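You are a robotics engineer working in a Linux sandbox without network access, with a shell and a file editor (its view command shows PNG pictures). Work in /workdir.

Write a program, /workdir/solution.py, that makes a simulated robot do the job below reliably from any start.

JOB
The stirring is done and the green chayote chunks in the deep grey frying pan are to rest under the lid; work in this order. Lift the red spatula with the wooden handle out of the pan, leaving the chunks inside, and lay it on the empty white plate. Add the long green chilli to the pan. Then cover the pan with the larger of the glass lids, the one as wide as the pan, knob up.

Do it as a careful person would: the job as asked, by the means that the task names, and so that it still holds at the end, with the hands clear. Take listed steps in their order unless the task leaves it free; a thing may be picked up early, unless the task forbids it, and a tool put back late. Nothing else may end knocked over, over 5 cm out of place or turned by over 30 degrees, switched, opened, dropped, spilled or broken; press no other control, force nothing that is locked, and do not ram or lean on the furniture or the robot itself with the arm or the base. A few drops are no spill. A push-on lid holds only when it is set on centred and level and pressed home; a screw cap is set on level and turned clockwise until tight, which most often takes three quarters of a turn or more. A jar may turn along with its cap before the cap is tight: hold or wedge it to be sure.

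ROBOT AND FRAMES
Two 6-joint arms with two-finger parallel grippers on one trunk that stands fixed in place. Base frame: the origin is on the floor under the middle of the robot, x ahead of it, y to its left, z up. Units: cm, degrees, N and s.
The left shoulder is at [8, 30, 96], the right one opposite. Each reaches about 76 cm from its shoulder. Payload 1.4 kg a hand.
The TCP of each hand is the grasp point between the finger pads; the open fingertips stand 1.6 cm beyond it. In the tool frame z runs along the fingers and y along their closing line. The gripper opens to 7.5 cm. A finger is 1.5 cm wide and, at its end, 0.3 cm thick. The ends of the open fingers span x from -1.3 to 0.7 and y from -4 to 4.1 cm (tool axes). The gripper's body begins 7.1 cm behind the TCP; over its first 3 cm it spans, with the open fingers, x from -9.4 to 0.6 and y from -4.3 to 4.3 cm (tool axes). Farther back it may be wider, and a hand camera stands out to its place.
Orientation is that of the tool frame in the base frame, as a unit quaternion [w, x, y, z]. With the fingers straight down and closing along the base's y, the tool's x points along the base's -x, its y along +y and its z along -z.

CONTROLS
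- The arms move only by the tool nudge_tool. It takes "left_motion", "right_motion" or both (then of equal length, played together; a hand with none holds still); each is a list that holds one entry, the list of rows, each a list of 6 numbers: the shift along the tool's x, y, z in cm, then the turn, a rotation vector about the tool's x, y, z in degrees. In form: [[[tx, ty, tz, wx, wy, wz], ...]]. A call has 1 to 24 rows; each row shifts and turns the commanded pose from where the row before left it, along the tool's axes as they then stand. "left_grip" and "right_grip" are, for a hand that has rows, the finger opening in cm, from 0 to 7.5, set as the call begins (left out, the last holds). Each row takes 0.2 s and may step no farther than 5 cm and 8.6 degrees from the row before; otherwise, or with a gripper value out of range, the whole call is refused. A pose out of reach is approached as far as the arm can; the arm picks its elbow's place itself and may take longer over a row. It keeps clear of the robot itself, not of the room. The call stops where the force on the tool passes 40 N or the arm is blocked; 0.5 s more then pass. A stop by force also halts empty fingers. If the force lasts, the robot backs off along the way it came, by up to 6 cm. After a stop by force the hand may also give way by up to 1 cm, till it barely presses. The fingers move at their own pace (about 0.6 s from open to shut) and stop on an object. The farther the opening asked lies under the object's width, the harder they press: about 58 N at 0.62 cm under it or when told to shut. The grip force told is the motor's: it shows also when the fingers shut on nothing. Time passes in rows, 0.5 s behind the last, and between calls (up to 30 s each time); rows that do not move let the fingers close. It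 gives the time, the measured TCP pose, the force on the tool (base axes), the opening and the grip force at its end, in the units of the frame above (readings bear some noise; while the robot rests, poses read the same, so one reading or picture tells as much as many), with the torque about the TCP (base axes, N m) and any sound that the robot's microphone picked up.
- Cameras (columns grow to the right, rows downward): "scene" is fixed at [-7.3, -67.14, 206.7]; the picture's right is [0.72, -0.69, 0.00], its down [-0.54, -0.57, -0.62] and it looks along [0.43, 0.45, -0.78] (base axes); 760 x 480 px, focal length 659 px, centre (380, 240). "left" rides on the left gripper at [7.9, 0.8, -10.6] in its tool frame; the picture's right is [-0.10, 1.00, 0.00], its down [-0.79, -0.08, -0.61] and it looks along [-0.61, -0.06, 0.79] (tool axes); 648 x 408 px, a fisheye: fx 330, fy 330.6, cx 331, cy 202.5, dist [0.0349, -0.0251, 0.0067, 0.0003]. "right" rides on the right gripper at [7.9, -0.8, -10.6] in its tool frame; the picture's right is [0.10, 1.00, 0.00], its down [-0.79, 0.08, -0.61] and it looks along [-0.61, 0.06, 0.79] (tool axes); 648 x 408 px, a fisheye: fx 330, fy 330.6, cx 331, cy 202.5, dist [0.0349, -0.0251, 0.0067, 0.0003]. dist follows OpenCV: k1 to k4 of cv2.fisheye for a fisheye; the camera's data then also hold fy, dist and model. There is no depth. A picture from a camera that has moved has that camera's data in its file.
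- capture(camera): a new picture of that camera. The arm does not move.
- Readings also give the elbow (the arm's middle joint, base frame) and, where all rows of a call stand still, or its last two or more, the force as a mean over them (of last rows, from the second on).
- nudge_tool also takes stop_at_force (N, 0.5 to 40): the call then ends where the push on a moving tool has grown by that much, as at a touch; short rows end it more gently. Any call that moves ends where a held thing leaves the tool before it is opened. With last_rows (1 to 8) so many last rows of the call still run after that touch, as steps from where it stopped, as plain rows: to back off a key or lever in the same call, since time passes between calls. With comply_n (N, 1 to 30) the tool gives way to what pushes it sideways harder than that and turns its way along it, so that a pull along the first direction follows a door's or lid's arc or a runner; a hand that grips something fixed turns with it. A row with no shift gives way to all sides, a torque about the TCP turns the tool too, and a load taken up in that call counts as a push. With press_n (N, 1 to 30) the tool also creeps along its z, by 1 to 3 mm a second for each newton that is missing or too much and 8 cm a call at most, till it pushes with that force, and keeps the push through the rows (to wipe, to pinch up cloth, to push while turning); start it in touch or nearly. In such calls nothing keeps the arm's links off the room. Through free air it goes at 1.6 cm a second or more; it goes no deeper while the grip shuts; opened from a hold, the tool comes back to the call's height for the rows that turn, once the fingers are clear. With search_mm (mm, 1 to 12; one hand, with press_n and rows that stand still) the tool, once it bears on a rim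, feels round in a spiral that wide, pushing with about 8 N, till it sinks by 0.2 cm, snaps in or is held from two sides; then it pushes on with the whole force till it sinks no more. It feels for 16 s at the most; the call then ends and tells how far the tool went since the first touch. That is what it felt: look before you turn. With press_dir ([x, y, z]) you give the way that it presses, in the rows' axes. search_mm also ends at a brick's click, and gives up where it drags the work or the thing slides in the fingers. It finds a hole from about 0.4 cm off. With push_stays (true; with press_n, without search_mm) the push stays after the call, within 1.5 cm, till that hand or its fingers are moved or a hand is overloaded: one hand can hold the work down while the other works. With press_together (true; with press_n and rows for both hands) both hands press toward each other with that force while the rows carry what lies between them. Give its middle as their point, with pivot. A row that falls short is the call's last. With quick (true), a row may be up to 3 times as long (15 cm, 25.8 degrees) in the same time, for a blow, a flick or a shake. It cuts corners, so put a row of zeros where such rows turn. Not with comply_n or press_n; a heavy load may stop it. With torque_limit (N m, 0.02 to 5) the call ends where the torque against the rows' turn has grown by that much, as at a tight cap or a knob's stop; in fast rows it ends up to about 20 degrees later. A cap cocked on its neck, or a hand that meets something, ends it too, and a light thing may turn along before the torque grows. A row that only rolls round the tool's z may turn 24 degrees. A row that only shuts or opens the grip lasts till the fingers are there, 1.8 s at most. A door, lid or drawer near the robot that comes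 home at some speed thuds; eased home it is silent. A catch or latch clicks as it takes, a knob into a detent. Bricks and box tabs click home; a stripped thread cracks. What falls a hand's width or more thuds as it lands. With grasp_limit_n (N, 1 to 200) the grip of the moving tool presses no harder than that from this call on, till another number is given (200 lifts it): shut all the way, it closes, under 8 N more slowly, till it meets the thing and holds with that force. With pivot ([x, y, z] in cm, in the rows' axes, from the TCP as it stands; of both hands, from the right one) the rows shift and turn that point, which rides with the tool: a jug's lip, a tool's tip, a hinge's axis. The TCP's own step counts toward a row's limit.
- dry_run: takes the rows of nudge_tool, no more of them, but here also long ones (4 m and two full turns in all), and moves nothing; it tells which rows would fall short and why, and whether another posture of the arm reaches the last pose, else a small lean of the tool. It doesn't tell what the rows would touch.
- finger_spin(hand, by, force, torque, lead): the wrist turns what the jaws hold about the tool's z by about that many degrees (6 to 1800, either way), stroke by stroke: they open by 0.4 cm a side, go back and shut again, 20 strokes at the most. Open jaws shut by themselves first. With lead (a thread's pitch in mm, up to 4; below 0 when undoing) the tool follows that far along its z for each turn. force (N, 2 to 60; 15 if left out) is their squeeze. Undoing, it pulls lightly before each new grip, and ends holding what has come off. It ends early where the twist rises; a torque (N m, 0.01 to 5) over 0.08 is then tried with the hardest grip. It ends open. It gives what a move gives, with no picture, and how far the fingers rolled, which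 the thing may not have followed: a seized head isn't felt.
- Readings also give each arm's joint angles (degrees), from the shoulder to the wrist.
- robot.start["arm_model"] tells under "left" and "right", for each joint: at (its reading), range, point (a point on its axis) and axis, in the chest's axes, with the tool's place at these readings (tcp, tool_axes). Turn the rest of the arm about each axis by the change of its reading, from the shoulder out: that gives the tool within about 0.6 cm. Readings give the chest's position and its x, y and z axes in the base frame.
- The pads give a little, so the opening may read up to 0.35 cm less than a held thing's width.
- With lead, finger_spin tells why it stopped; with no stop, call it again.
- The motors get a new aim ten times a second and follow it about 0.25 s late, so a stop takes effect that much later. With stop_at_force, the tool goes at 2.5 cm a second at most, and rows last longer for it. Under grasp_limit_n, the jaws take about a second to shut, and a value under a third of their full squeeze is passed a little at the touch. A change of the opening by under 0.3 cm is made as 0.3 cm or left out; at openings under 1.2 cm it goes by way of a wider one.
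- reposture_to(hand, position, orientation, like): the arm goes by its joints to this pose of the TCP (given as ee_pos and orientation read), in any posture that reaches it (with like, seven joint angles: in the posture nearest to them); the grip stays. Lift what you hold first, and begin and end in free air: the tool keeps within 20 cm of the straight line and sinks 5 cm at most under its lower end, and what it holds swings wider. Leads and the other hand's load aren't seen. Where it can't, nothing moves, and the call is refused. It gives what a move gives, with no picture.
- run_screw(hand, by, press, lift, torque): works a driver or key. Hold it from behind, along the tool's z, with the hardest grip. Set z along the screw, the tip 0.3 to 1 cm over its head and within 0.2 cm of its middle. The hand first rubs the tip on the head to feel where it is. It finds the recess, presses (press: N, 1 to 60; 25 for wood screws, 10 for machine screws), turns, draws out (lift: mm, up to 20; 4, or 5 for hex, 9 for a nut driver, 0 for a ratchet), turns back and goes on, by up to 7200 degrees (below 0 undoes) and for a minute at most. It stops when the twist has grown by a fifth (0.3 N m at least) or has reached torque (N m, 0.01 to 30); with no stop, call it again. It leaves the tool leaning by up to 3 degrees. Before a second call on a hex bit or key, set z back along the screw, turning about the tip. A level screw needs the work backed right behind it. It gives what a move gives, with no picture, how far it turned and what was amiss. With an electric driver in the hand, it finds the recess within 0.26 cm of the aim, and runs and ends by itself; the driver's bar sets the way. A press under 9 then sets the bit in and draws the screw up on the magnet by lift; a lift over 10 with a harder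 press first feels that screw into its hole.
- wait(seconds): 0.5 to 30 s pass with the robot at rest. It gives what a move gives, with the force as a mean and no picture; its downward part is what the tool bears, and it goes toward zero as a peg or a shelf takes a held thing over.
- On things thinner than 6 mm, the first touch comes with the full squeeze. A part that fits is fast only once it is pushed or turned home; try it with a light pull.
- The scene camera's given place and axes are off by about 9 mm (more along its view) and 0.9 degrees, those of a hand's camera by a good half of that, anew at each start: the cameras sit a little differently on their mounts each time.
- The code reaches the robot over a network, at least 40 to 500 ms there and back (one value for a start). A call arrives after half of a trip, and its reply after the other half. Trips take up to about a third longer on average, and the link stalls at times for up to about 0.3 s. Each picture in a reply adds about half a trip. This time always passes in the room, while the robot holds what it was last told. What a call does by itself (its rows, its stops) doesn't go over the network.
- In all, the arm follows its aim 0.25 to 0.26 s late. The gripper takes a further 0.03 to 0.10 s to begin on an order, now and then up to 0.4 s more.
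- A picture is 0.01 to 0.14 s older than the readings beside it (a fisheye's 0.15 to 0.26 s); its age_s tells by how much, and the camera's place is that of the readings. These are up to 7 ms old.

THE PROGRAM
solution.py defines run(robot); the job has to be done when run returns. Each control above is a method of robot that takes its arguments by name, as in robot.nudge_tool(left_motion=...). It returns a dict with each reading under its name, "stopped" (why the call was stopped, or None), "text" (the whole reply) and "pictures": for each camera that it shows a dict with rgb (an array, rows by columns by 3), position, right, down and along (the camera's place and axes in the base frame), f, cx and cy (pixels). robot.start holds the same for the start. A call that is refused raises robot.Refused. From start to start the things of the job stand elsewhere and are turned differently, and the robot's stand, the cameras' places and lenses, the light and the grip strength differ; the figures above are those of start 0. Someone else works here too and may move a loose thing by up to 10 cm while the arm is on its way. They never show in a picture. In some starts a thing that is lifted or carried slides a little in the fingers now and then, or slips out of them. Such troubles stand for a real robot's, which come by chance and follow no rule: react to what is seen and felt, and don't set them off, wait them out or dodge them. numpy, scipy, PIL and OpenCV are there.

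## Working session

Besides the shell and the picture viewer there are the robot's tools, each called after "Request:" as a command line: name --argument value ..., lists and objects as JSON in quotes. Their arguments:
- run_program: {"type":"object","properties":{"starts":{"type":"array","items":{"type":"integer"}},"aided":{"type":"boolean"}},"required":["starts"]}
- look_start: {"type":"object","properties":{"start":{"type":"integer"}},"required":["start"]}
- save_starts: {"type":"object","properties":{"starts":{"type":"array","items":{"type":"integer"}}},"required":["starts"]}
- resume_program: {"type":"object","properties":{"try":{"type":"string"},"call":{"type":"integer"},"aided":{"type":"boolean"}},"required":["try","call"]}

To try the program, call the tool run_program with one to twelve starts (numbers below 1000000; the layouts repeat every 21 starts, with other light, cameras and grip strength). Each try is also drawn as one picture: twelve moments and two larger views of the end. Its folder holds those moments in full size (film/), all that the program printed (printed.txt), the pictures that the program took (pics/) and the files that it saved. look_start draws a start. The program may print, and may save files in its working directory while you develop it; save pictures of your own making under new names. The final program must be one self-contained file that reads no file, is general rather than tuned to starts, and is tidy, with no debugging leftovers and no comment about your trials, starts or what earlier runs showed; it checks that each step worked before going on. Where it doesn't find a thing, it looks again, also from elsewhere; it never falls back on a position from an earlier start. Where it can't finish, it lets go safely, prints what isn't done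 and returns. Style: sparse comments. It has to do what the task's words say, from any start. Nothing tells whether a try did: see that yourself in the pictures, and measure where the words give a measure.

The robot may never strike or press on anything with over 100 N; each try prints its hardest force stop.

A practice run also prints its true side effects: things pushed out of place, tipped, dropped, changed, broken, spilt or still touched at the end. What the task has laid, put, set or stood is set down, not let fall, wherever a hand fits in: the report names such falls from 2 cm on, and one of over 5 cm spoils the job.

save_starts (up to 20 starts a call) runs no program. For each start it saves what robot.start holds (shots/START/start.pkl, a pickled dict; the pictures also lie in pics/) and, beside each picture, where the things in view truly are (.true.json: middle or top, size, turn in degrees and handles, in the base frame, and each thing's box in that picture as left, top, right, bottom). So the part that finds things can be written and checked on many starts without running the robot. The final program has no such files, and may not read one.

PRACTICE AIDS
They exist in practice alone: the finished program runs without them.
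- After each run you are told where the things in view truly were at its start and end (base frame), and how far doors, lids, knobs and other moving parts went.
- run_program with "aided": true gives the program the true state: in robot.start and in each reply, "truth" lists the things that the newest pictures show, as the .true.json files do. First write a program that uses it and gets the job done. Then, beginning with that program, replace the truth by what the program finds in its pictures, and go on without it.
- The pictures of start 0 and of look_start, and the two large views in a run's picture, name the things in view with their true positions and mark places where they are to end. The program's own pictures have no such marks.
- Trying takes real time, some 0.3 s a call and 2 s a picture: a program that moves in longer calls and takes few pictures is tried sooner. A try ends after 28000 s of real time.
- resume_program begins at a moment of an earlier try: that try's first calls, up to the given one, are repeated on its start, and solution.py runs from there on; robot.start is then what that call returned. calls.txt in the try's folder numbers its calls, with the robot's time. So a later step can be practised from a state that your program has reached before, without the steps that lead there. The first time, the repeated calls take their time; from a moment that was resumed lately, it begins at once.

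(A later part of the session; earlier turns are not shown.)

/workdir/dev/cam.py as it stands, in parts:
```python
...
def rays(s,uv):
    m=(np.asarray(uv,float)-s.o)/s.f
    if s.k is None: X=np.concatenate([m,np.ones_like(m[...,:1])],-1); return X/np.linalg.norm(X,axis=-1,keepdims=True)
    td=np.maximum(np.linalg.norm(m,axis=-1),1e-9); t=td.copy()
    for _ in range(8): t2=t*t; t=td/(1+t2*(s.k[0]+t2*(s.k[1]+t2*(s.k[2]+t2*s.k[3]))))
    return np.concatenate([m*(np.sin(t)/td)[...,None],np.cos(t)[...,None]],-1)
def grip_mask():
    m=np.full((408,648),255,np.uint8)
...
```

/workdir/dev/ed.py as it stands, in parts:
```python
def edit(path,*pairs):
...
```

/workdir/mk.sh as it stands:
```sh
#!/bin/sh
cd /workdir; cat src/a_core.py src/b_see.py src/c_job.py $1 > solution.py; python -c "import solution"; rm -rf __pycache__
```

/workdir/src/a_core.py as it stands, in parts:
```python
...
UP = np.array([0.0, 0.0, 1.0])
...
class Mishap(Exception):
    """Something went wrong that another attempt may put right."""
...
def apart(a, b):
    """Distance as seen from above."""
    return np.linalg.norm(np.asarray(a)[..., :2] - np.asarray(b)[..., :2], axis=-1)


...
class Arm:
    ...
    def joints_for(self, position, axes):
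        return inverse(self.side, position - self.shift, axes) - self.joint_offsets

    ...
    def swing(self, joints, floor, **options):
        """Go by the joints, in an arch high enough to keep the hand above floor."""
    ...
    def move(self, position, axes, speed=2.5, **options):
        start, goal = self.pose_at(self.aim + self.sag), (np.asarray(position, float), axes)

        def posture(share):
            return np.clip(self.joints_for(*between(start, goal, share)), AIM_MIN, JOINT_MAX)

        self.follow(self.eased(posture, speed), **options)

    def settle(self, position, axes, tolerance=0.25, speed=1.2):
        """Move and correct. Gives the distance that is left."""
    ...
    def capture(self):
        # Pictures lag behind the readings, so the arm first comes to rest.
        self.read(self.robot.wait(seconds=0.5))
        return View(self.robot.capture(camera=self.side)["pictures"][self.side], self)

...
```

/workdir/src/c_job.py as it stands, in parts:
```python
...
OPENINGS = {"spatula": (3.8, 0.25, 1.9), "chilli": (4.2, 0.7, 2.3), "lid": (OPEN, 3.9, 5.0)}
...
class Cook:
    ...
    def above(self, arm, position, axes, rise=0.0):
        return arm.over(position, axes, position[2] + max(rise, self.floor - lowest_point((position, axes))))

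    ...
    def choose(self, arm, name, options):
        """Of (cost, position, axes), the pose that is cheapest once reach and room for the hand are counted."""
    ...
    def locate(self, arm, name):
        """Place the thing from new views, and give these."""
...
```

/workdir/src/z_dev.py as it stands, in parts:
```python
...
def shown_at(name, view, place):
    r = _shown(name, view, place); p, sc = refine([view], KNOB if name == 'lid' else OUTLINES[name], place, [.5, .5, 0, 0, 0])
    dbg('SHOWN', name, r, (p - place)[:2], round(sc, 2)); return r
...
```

```bash
cd /workdir && cat src/c_job.py; cat src/z_dev.py
```

```text
# ---------------------------------------------------------------- the job

# Points on each thing's surface, to keep the hands off it.
SURFACES = {
    "pan": np.vstack([circle(r, z, 90) for r, z in ((12, 1), (13.2, 3), (13.9, 5), (14.2, 6.5), (14.4, PAN_HEIGHT))]
                     + [circle(r, PAN_HEIGHT, 90)[40:51] for r in (15.6, 16.8)]
                     + [np.linspace([15, y, PAN_HEIGHT], [35.5, y, 10.3], 21) for y in (-1.5, 1.5)]),
    "plate": circle(PLATE_RADIUS, PLATE_HEIGHT, 60),
    "lid": np.vstack([circle(r, z, 90) for r, z in ((LID_RADIUS, 1), (11, 2.4), (7, 3.4), (KNOB_RADIUS, 7.3))]),
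    "spatula": np.vstack([edge[2] for edge in OUTLINES["spatula"]]),
    "chilli": OUTLINES["chilli"][0][2],
}
# Heights over the worktop at which a thing's origin may lie
HEIGHTS = {"pan": [0], "plate": [0], "lid": range(9), "spatula": range(10), "chilli": range(1, 9)}
# Finger opening to take a thing, and the least and most while it is held
OPENINGS = {"spatula": (3.8, 0.25, 1.9), "chilli": (4.2, 0.7, 2.3), "lid": (OPEN, 3.9, 5.0)}
# Distance, slant and bearing of the views that place a thing; wrist twist and distance of those that calibrate
LOOKS = ((36, 0, 0), (33, 35, -60), (33, 35, 60))
CALIBRATION_LOOKS = ((110, 42), (110, 28), (55, 38), (0, 42), (-55, 30), (-110, 40))
WORK_MIDDLE = np.array([55.0, 0.0])


class Cook:
    def __init__(self, robot):
        self.robot = robot
        self.left, self.right = Arm(robot, "left"), Arm(robot, "right")
        self.worktop = USUAL_WORKTOP
        self.pan_scene = None
        self.places = {}
        self.held = None

    # ---- moving about

    @property
    def floor(self):
        """The height above which a hand clears everything on the worktop."""
        lid = self.places["lid"][2] if "lid" in self.places else self.worktop
        return max(self.worktop + 11.5, lid + KNOB_HEIGHT + 2)

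    def above(self, arm, position, axes, rise=0.0):
        return arm.over(position, axes, position[2] + max(rise, self.floor - lowest_point((position, axes))))

    def withdraw(self, arm):
        position, axes = arm.pose
        lack = self.floor - lowest_point(arm.pose)
        if lack > 0.5:
            clear = self.above(arm, position, axes)
            arm.move(position + [-4, 0, lack] if clear is None else clear, axes, 2.0)

    def park(self, arm):
        if np.abs(arm.joints - PARKED).max() > 5:
            self.withdraw(arm)
            arm.swing(PARKED, self.floor, grip=OPEN)

    def choose(self, arm, name, options):
        """Of (cost, position, axes), the pose that is cheapest once reach and room for the hand are counted."""
        others = cKDTree(np.vstack([placed(SURFACES[n], place) for n, place in self.places.items() if n != name]))
        spheres = hand_spheres(OPENINGS[name][0])
        best, least = None, np.inf
        for cost, position, axes in sorted(options, key=lambda option: option[0]):
            if cost >= least:
                break
            if not (arm.reaches(position, axes) and arm.reaches(position + 2 * UP, axes)):
                continue
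            middles = position + spheres[:, :3] @ axes.T
            room = min((others.query(middles)[0] - spheres[:, 3]).min(), middles[0, 2] - spheres[0, 3] - self.worktop)
            cost += 12 * max(0, 1.5 - room) ** 2
            clear = self.above(arm, position, axes) if cost < least and room > -0.5 else None
            if clear is not None and cost + 0.5 * apart(clear, position) < least:
                best, least = (position, axes), cost + 0.5 * apart(clear, position)
        if best is None:
            raise Mishap(f"no way to reach with the {name}")
        return best

    # ---- looking

    def scene(self):
        return View(self.robot.capture(camera="scene")["pictures"]["scene"])

    def look(self, arm, target, distance, **direction):
        """A list of the view of the target; empty where the arm finds no place to look from."""
        for farther in (0, 8, 16, 24):
            joints = arm.viewpoint(np.asarray(target[:3]), distance + farther, self.floor + 2.5, **direction)
            if joints is not None:
                arm.swing(joints, self.floor + 1, grip=OPEN)
                return [arm.capture()]
        return []

    def look_round(self, arm, target):
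        self.withdraw(arm)
        views = []
        for distance, slant, bearing in LOOKS:
            views += self.look(arm, target, distance, slant=slant, bearing=bearing, unlike=views)
        return views

    def spot(self, name, views, around, span):
        """Note the thing's place if the views show it, and tell whether they do."""
        if not views:
            return False
        place, score = find(name, views, around, span, self.worktop + np.array(HEIGHTS[name]))
        if score >= LEAST_AGREEMENT[name]:
            self.places[name] = place
        return score >= LEAST_AGREEMENT[name]

    def hints(self, arm, name):
        """Where to look for a thing: where it was last seen, where the scene camera shows it, then all about."""
        if name in self.places:
            yield self.places[name][:3]
        yield find(name, [self.scene()], WORK_MIDDLE, 60, [self.worktop + min(HEIGHTS[name])])[0][:3]
        for x, y in ((52, 25), (52, 0), (52, 50), (68, 15), (68, 40)):
            yield np.array([x, y * SIGN[arm.side], self.worktop])

    def locate(self, arm, name):
        """Place the thing from new views, and give these."""
        middle = {"lid": KNOB_HEIGHT, "pan": PAN_HEIGHT}.get(name, 0) * UP
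        for hint in self.hints(arm, name):
            for _ in range(2):
                views = self.look_round(arm, hint + middle)
                if not self.spot(name, views, hint, 25):
                    break
                if apart(self.places[name], hint) < 12:
                    return views
                hint = self.places[name][:3]
        raise Unfinished(f"the {name} was not found")

    def pan_has_moved(self):
        """Follow the pan if the scene camera shows it elsewhere than before."""
        pan, scene = self.places["pan"], self.scene()
        shift = shift_between(self.pan_scene, scene, pan[:3] + FOOD_HEIGHT * UP, PAN_RADIUS)
        if np.linalg.norm(shift) < 0.4:
            return False
        pan[:2] += shift
        self.pan_scene = scene
        return True

    def plate_has_moved(self):
        """Follow the plate if the right hand's camera shows it elsewhere than before."""
        plate, view = self.places["plate"], self.right.capture()
        return not shown_at("plate", view, plate) and self.spot("plate", [view], plate, 13)

    def survey(self):
        """Calibrate the arms on the food in the pan, and note where the things are."""
        for arm in (self.left, self.right):
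            position, axes = arm.pose
            if position[2] < self.worktop + 10:
                arm.move(at_height(position, self.worktop + 11), axes, 4.0)
            arm.swing(PARKED, self.floor)
        views = []
        for _ in range(3):
            self.pan_scene = self.scene()
            area = np.arange(25.0, 85), np.arange(-60.0, 60), [self.worktop + FOOD_HEIGHT]
            food = colour_peaks([self.pan_scene] + views, {"food": 1, "red": 1, "wood": -0.5}, 7, *area)[0]
            views = []
            for arm in (self.left, self.right):
                for twist, distance in CALIBRATION_LOOKS:
                    views += self.look(arm, food + 2 * UP, distance, twist=twist)
                views += self.look(arm, [WORK_MIDDLE[0], 30 * SIGN[arm.side], self.worktop], 42)
                self.park(arm)
            agreed = calibrate([self.left, self.right], views)
            self.places["pan"], score = find("pan", views, food, 12, USUAL_WORKTOP + np.arange(-6, 7))
            if agreed and score >= LEAST_AGREEMENT["pan"] and not self.pan_has_moved():
                break
        else:
            raise Unfinished("the pan was not found")
        pan = self.places["pan"]
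        self.worktop = pan[2]
        for name, span in (("plate", 60), ("lid", 60), ("chilli", 50), ("spatula", 25)):
            place, score = find(name, views, pan, span, self.worktop + np.array([0] if name == "lid" else HEIGHTS[name]))
            if score >= LEAST_AGREEMENT[name]:
                self.places[name] = place

    # ---- picking up and setting down

    def reach_for(self, arm, name, options):
        """Bring the open fingers round the thing, following it if it is moved meanwhile. Gives the pose."""
        confirmed = False
        for _ in range(3):
            place = self.places[name]
            position, axes = self.choose(arm, name, options())
            arm.swing(arm.joints_for(self.above(arm, position, axes), axes), self.floor, grip=OPENINGS[name][0])
            if confirmed or shown_at(name, arm.capture(), place):
                break
            self.locate(arm, name)
            confirmed = apart(self.places[name], place) < 0.8
        else:
            raise Mishap(f"the {name} does not stay where it was seen")
        arm.move(position + 1.5 * UP - 2 * axes[:, 2], axes)
        if arm.settle(position, axes) > 1.2:
            raise Mishap(f"the fingers did not get to the {name}")
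        return position, axes

    def take(self, arm, name, force):
        arm.grip(0, force)
        self.held = arm, name, arm.pose
        if not self.holds():
            self.let_go()
            raise Mishap(f"the fingers missed the {name}")

    def holds(self):
        arm, name, _ = self.held
        return OPENINGS[name][1] < arm.gap < OPENINGS[name][2]

    def carry(self, position, axes, tolerance=1.0, speed=2.0):
        arm, name, _ = self.held
        if position is None:
            raise Mishap(f"the {name} cannot be lifted clear")
        miss = arm.settle(position, axes, tolerance, speed)
        if arm.gap < 0.25:
            raise Mishap(f"the {name} slipped out")
        if miss > tolerance + 1.2:
            raise Mishap(f"the {name} is caught on something")

    def lower(self, position, axes, heights=(1.5, 0.7, 0), speed=1.0):
        """Go down in stages, each making up for the drift of the one before."""
        for height in heights:
            self.held[0].move(position + height * UP, axes, speed)

    def let_go(self):
        arm, name, _ = self.held
        arm.re_aim(arm.joints)
        self.held = None
        arm.grip(min(arm.gap + 2.2, OPEN), rows=5)

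    def recover(self):
        """After a mishap: put back what is still in the hand, and get both hands clear."""
        if self.held:
            arm, name, (position, axes) = self.held
            if arm.gap < 0.25:
                self.places[name][:2] = arm.pose[0][:2]
            else:
                if apart(arm.pose[0], position) > 3:
                    self.withdraw(arm)
                    arm.move(at_height(position, arm.pose[0][2]), axes, 2.0)
                self.lower(position, axes)
            self.let_go()
        for arm in (self.left, self.right):
            self.park(arm)

    # ---- the spatula

    def spatula_grasps(self):
        place = self.places["spatula"]
        for along, turn, lean, roll in itertools.product((0.3, 2.5), (0, 180), range(0, 51, 3), range(-45, 46, 3)):
            axes = attitude(place[3] + turn, lean, roll)
            position = self.off_worktop(placed([[along, 0, -0.1]], place)[0], axes, "spatula")
            yield abs(roll) + 0.1 * abs(lean - 25) + 4 * along, position, axes

    def off_worktop(self, position, axes, name):
        return position + UP * max(0, self.worktop - lowest_point((position, axes), OPENINGS[name][0]))

    def spatula_rests(self, grasp, on_edge, views):
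        """Ways to lay the spatula across the plate, with its handle over bare worktop."""
        plate = self.places["plate"]
        frame = (placed(np.eye(3), self.places["spatula"]) - self.places["spatula"][:3]).T
        in_hand = frame.T @ grasp
        skew = np.degrees(np.arctan2(in_hand[1, 2], -in_hand[2, 2]))
        roll = 40 * np.sign(skew) - skew if on_edge else -skew / 2
        position = plate[:3] + (PLATE_HEIGHT + (1.3 if on_edge else 0.5)) * UP
        overhang = grid(np.arange(PLATE_RADIUS + 2, HANDLE_END + 2.5, 0.4), np.arange(-2.4, 2.5, 0.4), [1.5])[:, :, 0]
        for yaw in range(-180, 180, 10):
            crowded = clutter(views, plate[:3] + overhang @ rotation([0, 0, yaw]).T)
            for pitch in (0, -8, 8):
                axes = rotation([0, 0, yaw]) @ rotation([0, pitch, 0]) @ rotation([roll, 0, 0]) @ in_hand
                yield 200 * max(0, crowded - 0.1) ** 2 + abs(pitch) + 0.05 * abs(yaw + 30), position, axes

    def move_spatula(self):
        arm = self.right
        plate_views = self.locate(arm, "plate")
        self.locate(arm, "spatula")
        position, grasp = self.reach_for(arm, "spatula", self.spatula_grasps)
        # Fingers that meet the flat handle askew would turn it on its edge if they pressed hard.
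        self.take(arm, "spatula", 25 if abs(grasp[2, 1]) < 0.3 else 7)
        self.carry(position + 2 * UP, grasp, 1.5, 1.0)
        self.carry(self.above(arm, position, grasp, 8), grasp, speed=1.5)
        height = arm.pose[0][2]
        for _ in range(3):
            position, axes = self.choose(arm, "spatula", self.spatula_rests(grasp, arm.gap < 0.82, plate_views))
            self.carry(arm.over(position, axes, height), axes, 1.5)
            self.carry(arm.over(position, axes, position[2] + 5), axes)
            if not self.plate_has_moved():
                break
        self.lower(position, axes)
        self.let_go()
        self.places["spatula"][:3] = position

    def spatula_on_plate(self):
        views = self.locate(self.right, "spatula")
        if apart(self.places["spatula"], self.places["plate"]) > 20:
            return False
        if not self.spot("plate", views, self.places["plate"], 13):
            self.locate(self.right, "plate")
        spatula, plate = self.places["spatula"], self.places["plate"]
        return apart(spatula, plate) < 5 and apart(placed([[3, 0, 0]], spatula)[0], plate) < 7

    # ---- the chilli

    def chilli_grasps(self):
        place = self.places["chilli"]
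        for along, turn, lean, roll in itertools.product((0, -2, 2), (0, 180), range(0, 51, 5), range(-40, 41, 4)):
            axes = attitude(place[3] + turn, lean, roll)
            position = self.off_worktop(placed([[along, 0, 0]], place)[0], axes, "chilli")
            yield abs(roll) + 0.3 * abs(lean - 25) + 4 * abs(along), position, axes

    def chilli_rests(self, grasp):
        """Ways to lay the chilli on the food, clear of the pan's wall."""
        pan, chilli = self.places["pan"], self.places["chilli"]
        ends = (placed([[-7, 0, 0], [0, 0, 0], [5.3, 0, 0]], chilli) - grasp[0]) @ grasp[1]
        outward = yaw_of(pan[:3] - shoulder("right"))
        for short, turn, lean, roll in itertools.product((0, 2, 4, 6, 7.5), range(-60, 61, 15), range(10, 56, 5),
                                                         range(-30, 31, 10)):
            axes = attitude(outward + turn, lean, roll)
            points = pan[:3] - short * heading(outward) + (FOOD_HEIGHT + CHILLI_RADIUS) * UP + (ends - ends[1]) @ axes.T
            if apart(points, pan).max() < PAN_RADIUS - 3:
                cost = 4 * abs(points[0, 2] - points[2, 2]) + 0.3 * abs(roll) + 0.03 * abs(turn) + 0.5 * short
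                yield cost, points[1] - axes @ ends[1], axes

    def move_chilli(self):
        arm = self.right
        self.locate(arm, "chilli")
        self.reach_for(arm, "chilli", self.chilli_grasps)
        self.take(arm, "chilli", 12)
        grasp = arm.pose
        self.carry(self.above(arm, *grasp), grasp[1], speed=1.5)
        for _ in range(3):
            position, axes = self.choose(arm, "chilli", self.chilli_rests(grasp))
            self.carry(self.above(arm, position, axes), axes)
            if not self.pan_has_moved():
                break
        self.lower(position, axes)
        self.let_go()
        self.places["chilli"][:3] = position

    def chilli_in_pan(self):
        self.locate(self.right, "chilli")
        self.park(self.right)
        self.pan_has_moved()
        chilli, pan = self.places["chilli"], self.places["pan"]
        return apart(placed([[-6, 0, 0], [4, 0, 0]], chilli), pan).max() < PAN_RADIUS

    # ---- the lid

    def knob_grasp(self, foot, lean, turn=0):
        """The pose that has the knob well within the finger pads, for a lid whose foot is there."""
        axes = attitude(yaw_of(foot - shoulder("left")) + turn, lean)
        return foot + (KNOB_HEIGHT - 2.3) * UP - axes @ FINGER_CORNER, axes

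    def lid_seat(self, lean, turn=0):
        return self.knob_grasp(self.places["pan"][:3] + LID_SEAT * UP, lean, turn)

    def lid_grasps(self):
        for lean, turn in itertools.product(range(30, 67, 2), range(-45, 46, 15)):
            seat, axes = self.lid_seat(lean)
            if self.left.reaches(seat + LID_CLEARANCE * UP, axes):
                yield lean + 0.2 * abs(turn), *self.knob_grasp(self.places["lid"][:3], lean, turn)

    def move_lid(self):
        arm = self.left
        self.locate(arm, "lid")
        position, axes = self.reach_for(arm, "lid", self.lid_grasps)
        lean = np.degrees(np.arccos(-axes[2, 2]))
        # A lid that sits a little askew in the pan tips so that its edge is farther off than its knob.
        askew = at_height(self.places["lid"] - self.places["pan"], 0)
        beyond = -0.4 * askew if np.linalg.norm(askew) < 2 else np.zeros(3)
        self.take(arm, "lid", 200)
        arm.take_weight(LID_WEIGHT)
        height = self.lid_seat(lean)[0][2] + LID_CLEARANCE
        self.carry(position + 2 * UP, axes, 1.5, 0.8)
        self.carry(arm.over(position, axes, height), axes, 0.7, 1.2)
        for _ in range(3):
            position, axes = self.lid_seat(lean)
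            self.carry(arm.over(position + beyond, axes, height), axes)
            if not self.pan_has_moved():
                break
        self.lower(position + beyond, axes, (2.6, 1.9, 1.3, 0.8, 0), 0.25)
        self.let_go()
        self.places["lid"][:3] = self.places["pan"][:3] + LID_SEAT * UP

    def lid_on_pan(self):
        self.locate(self.left, "lid")
        self.park(self.left)
        self.pan_has_moved()
        lid, pan = self.places["lid"], self.places["pan"]
        return apart(lid, pan) < 1 and abs(lid[2] - pan[2] - LID_SEAT) < 1.3

    # ---- all together

    def attempt(self, action, check):
        reason = "it did not end up where it should"
        for _ in range(5):
            try:
                action()
                if check():
                    return
            except (Mishap, self.robot.Refused) as mishap:
                reason = str(mishap)
                print("Trying again:", reason)
                self.get_clear()
        raise Unfinished(reason)

    def get_clear(self):
        for _ in range(4):
            try:
                return self.recover()
            except (Mishap, self.robot.Refused) as mishap:
                print("While getting clear:", mishap)


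def run(robot):
    cook = Cook(robot)
    steps = [("find the pan", cook.survey, lambda: True),
             ("lay the spatula on the plate", cook.move_spatula, cook.spatula_on_plate),
             ("add the chilli to the pan", cook.move_chilli, cook.chilli_in_pan),
             ("cover the pan with the large lid", cook.move_lid, cook.lid_on_pan)]
    try:
        while steps:
            cook.attempt(*steps[0][1:])
            steps.pop(0)
        print("The spatula is on the plate, the chilli is in the pan and the lid is on.")
    except Unfinished as reason:
        print(f"Not done: {'; '.join(step[0] for step in steps)} ({reason}).")
    finally:
        cook.get_clear()


# ---------------------------------------------------------------- DEV
import pickle, sys, traceback, time
np.set_printoptions(linewidth=200, suppress=True, precision=2)
LOG = []
DBG = []
def dbg(*a):
    DBG.append(' '.join(str(x) for x in a))
def short_truth(r):
    return {t['name'].split()[-1]: t for t in r.get('truth', []) if 'chunk' not in t['name'] and 'foot_top_z' in t and 'yaw' in t}
class Spy:
    def __init__(s, robot):
        s.r = robot; s.start = robot.start; s.Refused = robot.Refused; s.n = 0; s.T = short_truth(robot.start); LOG.append(('start', {}, robot.start))
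    def __getattr__(s, name):
        def call(**kw):
            r = getattr(s.r, name)(**kw); s.n += 1
            LOG.append((name, kw, r))
            ch = ''
            for k, t in short_truth(r).items():
                o = s.T.get(k)
                if o is None or np.abs(np.subtract(o['centre'], t['centre'])).max() > .11 or o['tilt'] != t['tilt'] or o['yaw'] != t['yaw']:
                    ch += f" | {k} {t['centre']} y{t['yaw']:.0f} t{t['tilt']} z{t['foot_top_z'][0]}"; s.T[k] = t
            if name == 'nudge_tool':
                sd = 'left' if 'left_motion' in kw else 'right'
                extra = [l for l in r['text'].split('\n') if not l.startswith(('left_', 'right_', 'chest', 't:')) and 'joints allow' not in l]
                dbg(f"  #{s.n} t{r['t']} {sd[0]}{len(kw[sd+'_motion'][0])}", r[sd+'_ee_pos'], 'F', np.round(r[sd+'_contact_force']).astype(int), 'g', r[sd+'_finger_gap'], round(r[sd+'_grip_force']), *extra, ch)
            elif ch or name == 'capture':
                dbg(f'  #{s.n}', name, kw.get('camera', ''), ch)
            return r
        return call
SPY = []
def true_place(name):
    T = SPY[0].T
    if name not in T: return None
    t = T[name]; c = np.array(t['centre'])
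    if name == 'pan': return np.r_[at_height(c - 9.4 * heading(t['yaw']), 90), t['yaw'], 0]
    if name == 'plate': return np.r_[c[:2], t['foot_top_z'][0], 0, 0]
    if name == 'lid': return np.r_[np.array(t['handles'][0]) - 6.6 * UP, 0, 0]
    if name == 'spatula':
        d = unit(np.array(t['handles'][0]) - c); return np.r_[c - 3 * d, yaw_of(d), np.degrees(np.arcsin(d[2]))]
    return np.r_[c + heading(t['yaw']), t['yaw'], 0]
_find = find
def find(name, views, *a):
    p, s = _find(name, views, *a); t = true_place(name); e = ''
    if t is not None:
        e = p - t; e[3] = (e[3] + 180) % 360 - 180
    dbg('FIND', name, ''.join(v.arm.side[0] if v.arm else 's' for v in views), p, 'score', round(float(s), 2), 'err', e)
    return p, s
def traced(cls, name, show=None):
    f = getattr(cls, name)
    def g(self, *a, **k):
        if not show: dbg('>', name, *[x for x in a if isinstance(x, str)])
        try:
            r = f(self, *a, **k)
        except Exception as e:
            dbg('EXC', name, repr(e)); raise
        if show: dbg(name.upper(), *show(self, a, r))
        return r
    setattr(cls, name, g)
for n in 'survey move_spatula move_chilli move_lid spatula_on_plate chilli_in_pan lid_on_pan recover let_go lower take'.split():
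    if hasattr(Cook, n): traced(Cook, n)
def att(axes):
    a = Rotation.from_matrix(axes @ np.diag([-1., 1, -1])).as_euler('ZXY', degrees=True); return np.round([a[0], -a[2], a[1]])
traced(Cook, 'choose', lambda s, a, r: (a[1], r[0], 'ylr', att(r[1]), np.round(a[0].joints_for(*r))))
traced(Cook, 'reach_for', lambda s, a, r: (a[1], a[0].pose[0], a[0].pose[0] - r[0]))
traced(Cook, 'carry', lambda s, a, r: (s.held[0].pose[0] - a[0], 'sag', s.held[0].sag))
traced(Cook, 'pan_has_moved', lambda s, a, r: (r, s.places['pan']))
traced(Cook, 'plate_has_moved', lambda s, a, r: (r,))
_shown = shown_at
def shown_at(name, view, place):
    r = _shown(name, view, place); p, sc = refine([view], KNOB if name == 'lid' else OUTLINES[name], place, [.5, .5, 0, 0, 0])
    dbg('SHOWN', name, r, (p - place)[:2], round(sc, 2)); return r
_run = run
def run(robot):
    t0 = time.process_time()
    try:
        SPY.append(Spy(robot)); _run(SPY[0])
    except Exception:
        dbg(traceback.format_exc()); raise
    finally:
        dbg('cpu', time.process_time() - t0)
        open('dbg.txt', 'w').write('\n'.join(DBG) + '\n'); pickle.dump(LOG, open('log.pkl', 'wb'))
```

```bash
cd /workdir && cat dev/ed.py dev/sh.sh dev/rep.py && ls runs | tail -25 && sh dev/sh.sh 013_start22 '> move_lid' 0 60
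```

```text
def edit(path,*pairs):
    s=open('/workdir/src/'+path).read()
    for a,b in zip(pairs[::2],pairs[1::2]):
        if isinstance(a,tuple):
            i=s.index(a[0]); j=s.index(a[1],i) if a[1] else len(s); s=s[:i]+b+s[j:]
        else:
            assert s.count(a)==1,(s.count(a),a); s=s.replace(a,b)
    open('/workdir/src/'+path,'w').write(s)
#!/bin/sh
# run tag from to
awk -v t="$2" 'index($0,t){c++} c>=1' /workdir/runs/$1/dbg.txt | sed 's/  */ /g; s/ sag.*//; s/; the commanded pose is now the measured one//; s/ t[0-9]*\.[0-9] / /' | grep -v -E "capture [a-z]* $" | cut -c1-${5:-170} | sed -n "$3,$4p"
import sys,glob,re
for d in sorted(glob.glob(f'/workdir/runs/{sys.argv[1]}_*'),key=lambda s:int(s.split('start')[1])):
    L=open(d+'/dbg.txt').read().split('\n'); print('==',d.split('/')[-1])
    for l in L:
        if re.search(sys.argv[2],l): print('  ',re.sub(r' +',' ',l)[:int(sys.argv[3]) if len(sys.argv)>3 else 150])
009_start3
010_start0
010_start20
010_start3
011_start0
012_start10
012_start11
012_start12
012_start13
012_start14
012_start15
012_start2
012_start6
012_start7
012_start9
013_start17
013_start18
013_start19
013_start22
013_start25
013_start26
013_start29
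013_start37
013_start45
013_start62sed: -e expression #1, char 5: invalid usage of line address 0
```

```bash
cd /workdir && sh dev/sh.sh 013_start22 '> move_lid' 1 110
```

```text
> move_lid
 #145 l19 [40.72, 32.41, 117.97] F [-1 2 -3] g 7.5 0 
 #148 l7 [40.7, 41.7, 114.32] F [-2 -1 -2] g 7.5 0 
 #151 l13 [41.69, 24.29, 110.99] F [0 1 1] g 7.5 0 
FIND lid lll [48.88 35. 90.12 0. 0. ] score 0.46 err [-0.12 -0. 0.12 0. 0. ]
CHOOSE lid [48.57 34.96 96.04] ylr [ 7. 34. 0.] [-8. 12. 99. 33. 86. 2.]
 #154 l24 [47.42, 34.4, 103.84] F [-7 -1 -4] g 7.5 0 
 #155 l2 [48.46, 34.86, 103.54] F [-5 -2 -3] g 7.5 0 
SHOWN lid True [0.25 0.12] 0.62
 #158 l3 [47.87, 34.88, 99.28] F [4 1 3] g 7.5 0 
 #159 l4 [48.77, 34.89, 97.37] F [0 0 2] g 7.5 0 
 #160 l1 [48.76, 34.95, 96.77] F [ 0 -1 2] g 7.5 0 
REACH_FOR lid [48.58 34.93 96.18] [ 0.01 -0.03 0.13]
> take lid
 #161 l7 [48.74, 35.08, 96.73] F [-3 0 0] g 4.5 57 
 #162 l7 [48.83, 35.05, 96.91] F [-2 -1 -5] g 4.5 56 
 #163 l4 [48.66, 34.92, 98.21] F [ -4 -1 -10] g 4.5 57 | lid [48.8, 34.9, 95.0] y-90 t1 z91.0
CARRY [-0.08 -0.06 -0.41]
 #164 l9 [50.14, 35.22, 110.42] F [0 1 0] g 0.0 43 stopped in row 9 (left hand): the held thing left the tool | lid [48.8, 34.8, 93.7] y-91 t0 z90.0 | chayote [74.0, 22.1
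EXC carry Mishap('stopped in row 9 (left hand): the held thing left the tool')
EXC move_lid Mishap('stopped in row 9 (left hand): the held thing left the tool')
> recover
> let_go
 #165 l1 [50.14, 35.22, 110.43] F [0 0 0] g 0.0 43 
 #166 l5 [50.14, 35.21, 110.43] F [0 0 0] g 2.2 0 
 #167 l8 [27.38, 33.14, 117.9] F [0 2 0] g 7.5 0 
> move_lid
 #168 l19 [41.71, 32.51, 118.14] F [-1 2 -2] g 7.5 0 
 #171 l7 [41.94, 41.93, 114.49] F [2 0 4] g 7.5 0 
 #174 l13 [42.84, 24.16, 110.78] F [-1 3 0] g 7.5 0 
FIND lid lll [48.74 34.89 90.06 0. 0. ] score 0.43 err [-0.06 0.09 0.06 0. 0. ]
CHOOSE lid [48.43 34.86 95.98] ylr [ 7. 34. 0.] [ -8. 12. 100. 33. 86. 2.]
 #177 l24 [48.02, 34.57, 103.47] F [-4 -1 -2] g 7.5 0 
 #178 l1 [48.53, 34.81, 103.56] F [-6 -1 -4] g 7.5 0 
SHOWN lid True [0.25 0. ] 0.63
 #181 l3 [47.58, 35.08, 99.42] F [5 1 5] g 7.5 0 | lid [47.6, 37.6, 93.7] y-91 t0 z90.0
 #182 l4 [49.58, 35.39, 98.53] F [0 1 4] g 7.5 0 
 #183 l3 [49.88, 35.49, 98.0] F [-6 -1 3] g 7.5 0 
 #184 l3 [49.9, 35.46, 97.87] F [0 1 5] g 7.5 0 
 #185 l3 [49.86, 35.46, 97.8] F [0 1 4] g 7.5 0 
EXC reach_for Mishap('the fingers did not get to the lid')
EXC move_lid Mishap('the fingers did not get to the lid')
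> recover
 #186 l5 [47.05, 34.2, 100.42] F [-6 0 -4] g 7.5 0 | lid [46.6, 37.0, 93.7] y-91 t0 z90.0
 #187 l9 [26.7, 32.39, 116.51] F [ 0 1 -3] g 7.5 0 
> move_lid
 #188 l19 [40.22, 32.22, 117.46] F [-3 2 -3] g 7.5 0 
 #191 l7 [40.47, 41.55, 114.18] F [ 0 -1 0] g 7.5 0 
 #194 l13 [41.2, 24.06, 111.02] F [2 0 2] g 7.5 0 
FIND lid lll [46.55 37.01 90.06 0. 0. ] score 0.42 err [-0.05 0.01 0.06 0. 0. ]
CHOOSE lid [46.24 36.96 95.98] ylr [10. 34. 0.] [-12. 8. 104. 32. 86. 2.]
 #197 l24 [45.36, 36.35, 103.68] F [ 0 -1 1] g 7.5 0 
 #198 l2 [46.17, 36.96, 103.37] F [-6 -2 -4] g 7.5 0 
SHOWN lid True [0.25 0.06] 0.61
 #201 l3 [45.56, 36.92, 99.33] F [7 0 3] g 7.5 0 
 #202 l4 [46.53, 37.1, 97.19] F [0 0 1] g 7.5 0 
 #203 l1 [46.49, 37.0, 96.81] F [1 1 2] g 7.5 0 
 #204 l1 [46.51, 36.99, 96.56] F [-1 0 2] g 7.5 0 
REACH_FOR lid [46.28 36.94 95.99] [ 0.04 -0.02 0. ]
> take lid
 #205 l7 [46.51, 37.1, 96.46] F [-2 0 2] g 4.45 57 
 #206 l7 [46.56, 37.14, 96.58] F [-2 -1 -7] g 4.45 57 
 #207 l4 [46.32, 36.98, 97.85] F [ -2 -1 -10] g 4.45 57 | lid [46.3, 36.9, 94.9] y-91 t1 z90.9
CARRY [-0.15 -0.03 -0.69]
 #208 l10 [48.12, 37.4, 105.38] F [ 0 1 -1] g 0.0 41 stopped in row 5 (left hand): the held thing left the tool | lid [46.2, 36.9, 93.7] y-91 t0 z90.0
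EXC carry Mishap('stopped in row 5 (left hand): the held thing left the tool')
EXC move_lid Mishap('stopped in row 5 (left hand): the held thing left the tool')
> recover
> let_go
 #209 l1 [48.12, 37.4, 105.38] F [ 0 -1 0] g 0.0 41 
 #210 l5 [48.12, 37.39, 105.38] F [ 0 0 -1] g 2.2 0 
 #211 l8 [27.3, 32.88, 117.53] F [ 0 2 -5] g 7.47 0 
> move_lid
 #212 l19 [39.95, 34.3, 118.29] F [-2 3 -3] g 7.47 0 
 #215 l7 [39.42, 43.85, 114.44] F [0 0 1] g 7.47 0 
 #218 l13 [41.21, 26.19, 111.07] F [ 1 -1 2] g 7.47 0 
FIND lid lll [46. 36.86 90.12 0. 0. ] score 0.48 err [-0.2 -0.04 0.12 0. 0. ]
CHOOSE lid [45.69 36.81 96.04] ylr [10. 34. 0.] [-12. 7. 106. 32. 86. 2.]
 #221 l24 [44.86, 36.25, 103.91] F [-4 -2 -2] g 7.47 0 
 #222 l2 [45.63, 36.68, 103.57] F [-2 0 -1] g 7.47 0 
SHOWN lid True [0.38 0.06] 0.6
 #225 l3 [45.12, 36.77, 99.38] F [5 0 1] g 7.47 0 
 #226 l4 [45.94, 36.92, 97.26] F [0 0 2] g 7.47 0 
 #227 l1 [45.9, 36.83, 96.77] F [-3 1 0] g 7.47 0 
REACH_FOR lid [45.67 36.79 96.2 ] [-0.02 -0.02 0.16]
> take lid
 #228 l7 [45.86, 36.93, 96.66] F [0 0 2] g 4.5 58 
 #229 l7 [45.95, 36.94, 96.81] F [-1 0 -6] g 4.5 57 
 #230 l4 [45.75, 36.82, 98.38] F [-5 0 -9] g 4.5 56 | lid [45.9, 36.8, 95.3] y-91 t1 z91.2
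CARRY [-0.16 -0.03 -0.22]
 #231 l9 [45.84, 36.83, 107.61] F [ 2 1 -5] g 4.5 57 | lid [46.1, 36.8, 104.5] y-91 t1 z100.6
CARRY [ 0.01 -0. 0.07]
 #232 l19 [47.41, 1.86, 107.45] F [-12 8 -15] g 4.5 57 | lid [48.1, 1.9, 104.2] y-134 t1 z100.2
CARRY [ 0.04 -0.01 -0.17]
PAN_HAS_MOVED False [48.19 1.81 90.06 36. 0. ]
> lower
 #234 l5 [47.51, 1.86, 105.7] F [ 7 -4 -2] g 4.5 57 | lid [48.1, 1.9, 102.3] y-134 t3 z97.9
 #235 l4 [47.5, 1.86, 105.38] F [ 8 -5 -2] g 4.5 57 | lid [48.1, 1.9, 102.0] y-134 t2 z97.7
 #236 l3 [47.4, 1.89, 105.23] F [ 8 -5 -2] g 4.5 57 
 #237 l3 [47.4, 1.8, 104.84] F [ 3 -2 -4] g 4.5 57 | lid [48.0, 1.8, 101.5] y-134 t1 z97.4
 #238 l5 [47.38, 1.85, 104.7] F [ 7 -4 0] g 4.5 58 | chilli [44.0, -1.4, 94.2] y37 t5 z92.5 | lid [48.0, 1.8, 101.3] y-134 t1 z97.4
> let_go
 #239 l8 [47.26, 1.91, 104.39] F [-2 3 -5] g 4.5 57 | lid [48.0, 1.9, 101.3] y-134 t0 z97.5
 #240 l5 [47.3, 1.89, 104.52] F [-3 3 -4] g 6.71 0 
> lid_on_pan
 #241 l4 [47.17, 2.02, 108.82] F [-10 6 -7] g 6.71 0 
 #242 l19 [36.97, 6.59, 123.72] F [ 2 -4 5] g 7.5 0 
 #245 l6 [41.64, 11.63, 121.46] F [ 3 -3 6] g 7.5 0 
 #248 l10 [32.75, 0.82, 116.79] F [ 2 5 -4] g 7.5 0 
FIND lid lll [48.5 1.75 97.63 0. 0. ] score 0.35 err [ 0.5 -0.15 0.03 0. 0. ]
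```

```bash
cd /workdir && cp -r src /tmp/src_013 && python - <<'E'
import sys; sys.path.insert(0,'dev')
from ed import edit
edit('c_job.py',
("        confirmed = False\n        for _ in range(3):", "        if arm.settle(position, axes) > 1.2:"),
'''        confirmed = False
        for _ in range(4):
            place = self.places[name]
            position, axes = self.choose(arm, name, options())
            arm.swing(arm.joints_for(self.above(arm, position, axes), axes), self.floor, grip=OPENINGS[name][0])
            if confirmed or shown_at(name, arm.capture(), place):
                arm.move(position + 1.5 * UP - 2 * axes[:, 2], axes)
                if confirmed or shown_at(name, arm.capture(), place):
                    break
            self.locate(arm, name)
            confirmed = apart(self.places[name], place) < 0.8
        else:
            raise Mishap(f"the {name} does not stay where it was seen")
''',
"        for _ in range(5):\n            try:\n                action()", "        for _ in range(8):\n            try:\n                action()")
E
./mk.sh src/z_dev.py
```

```text
(no output)
```

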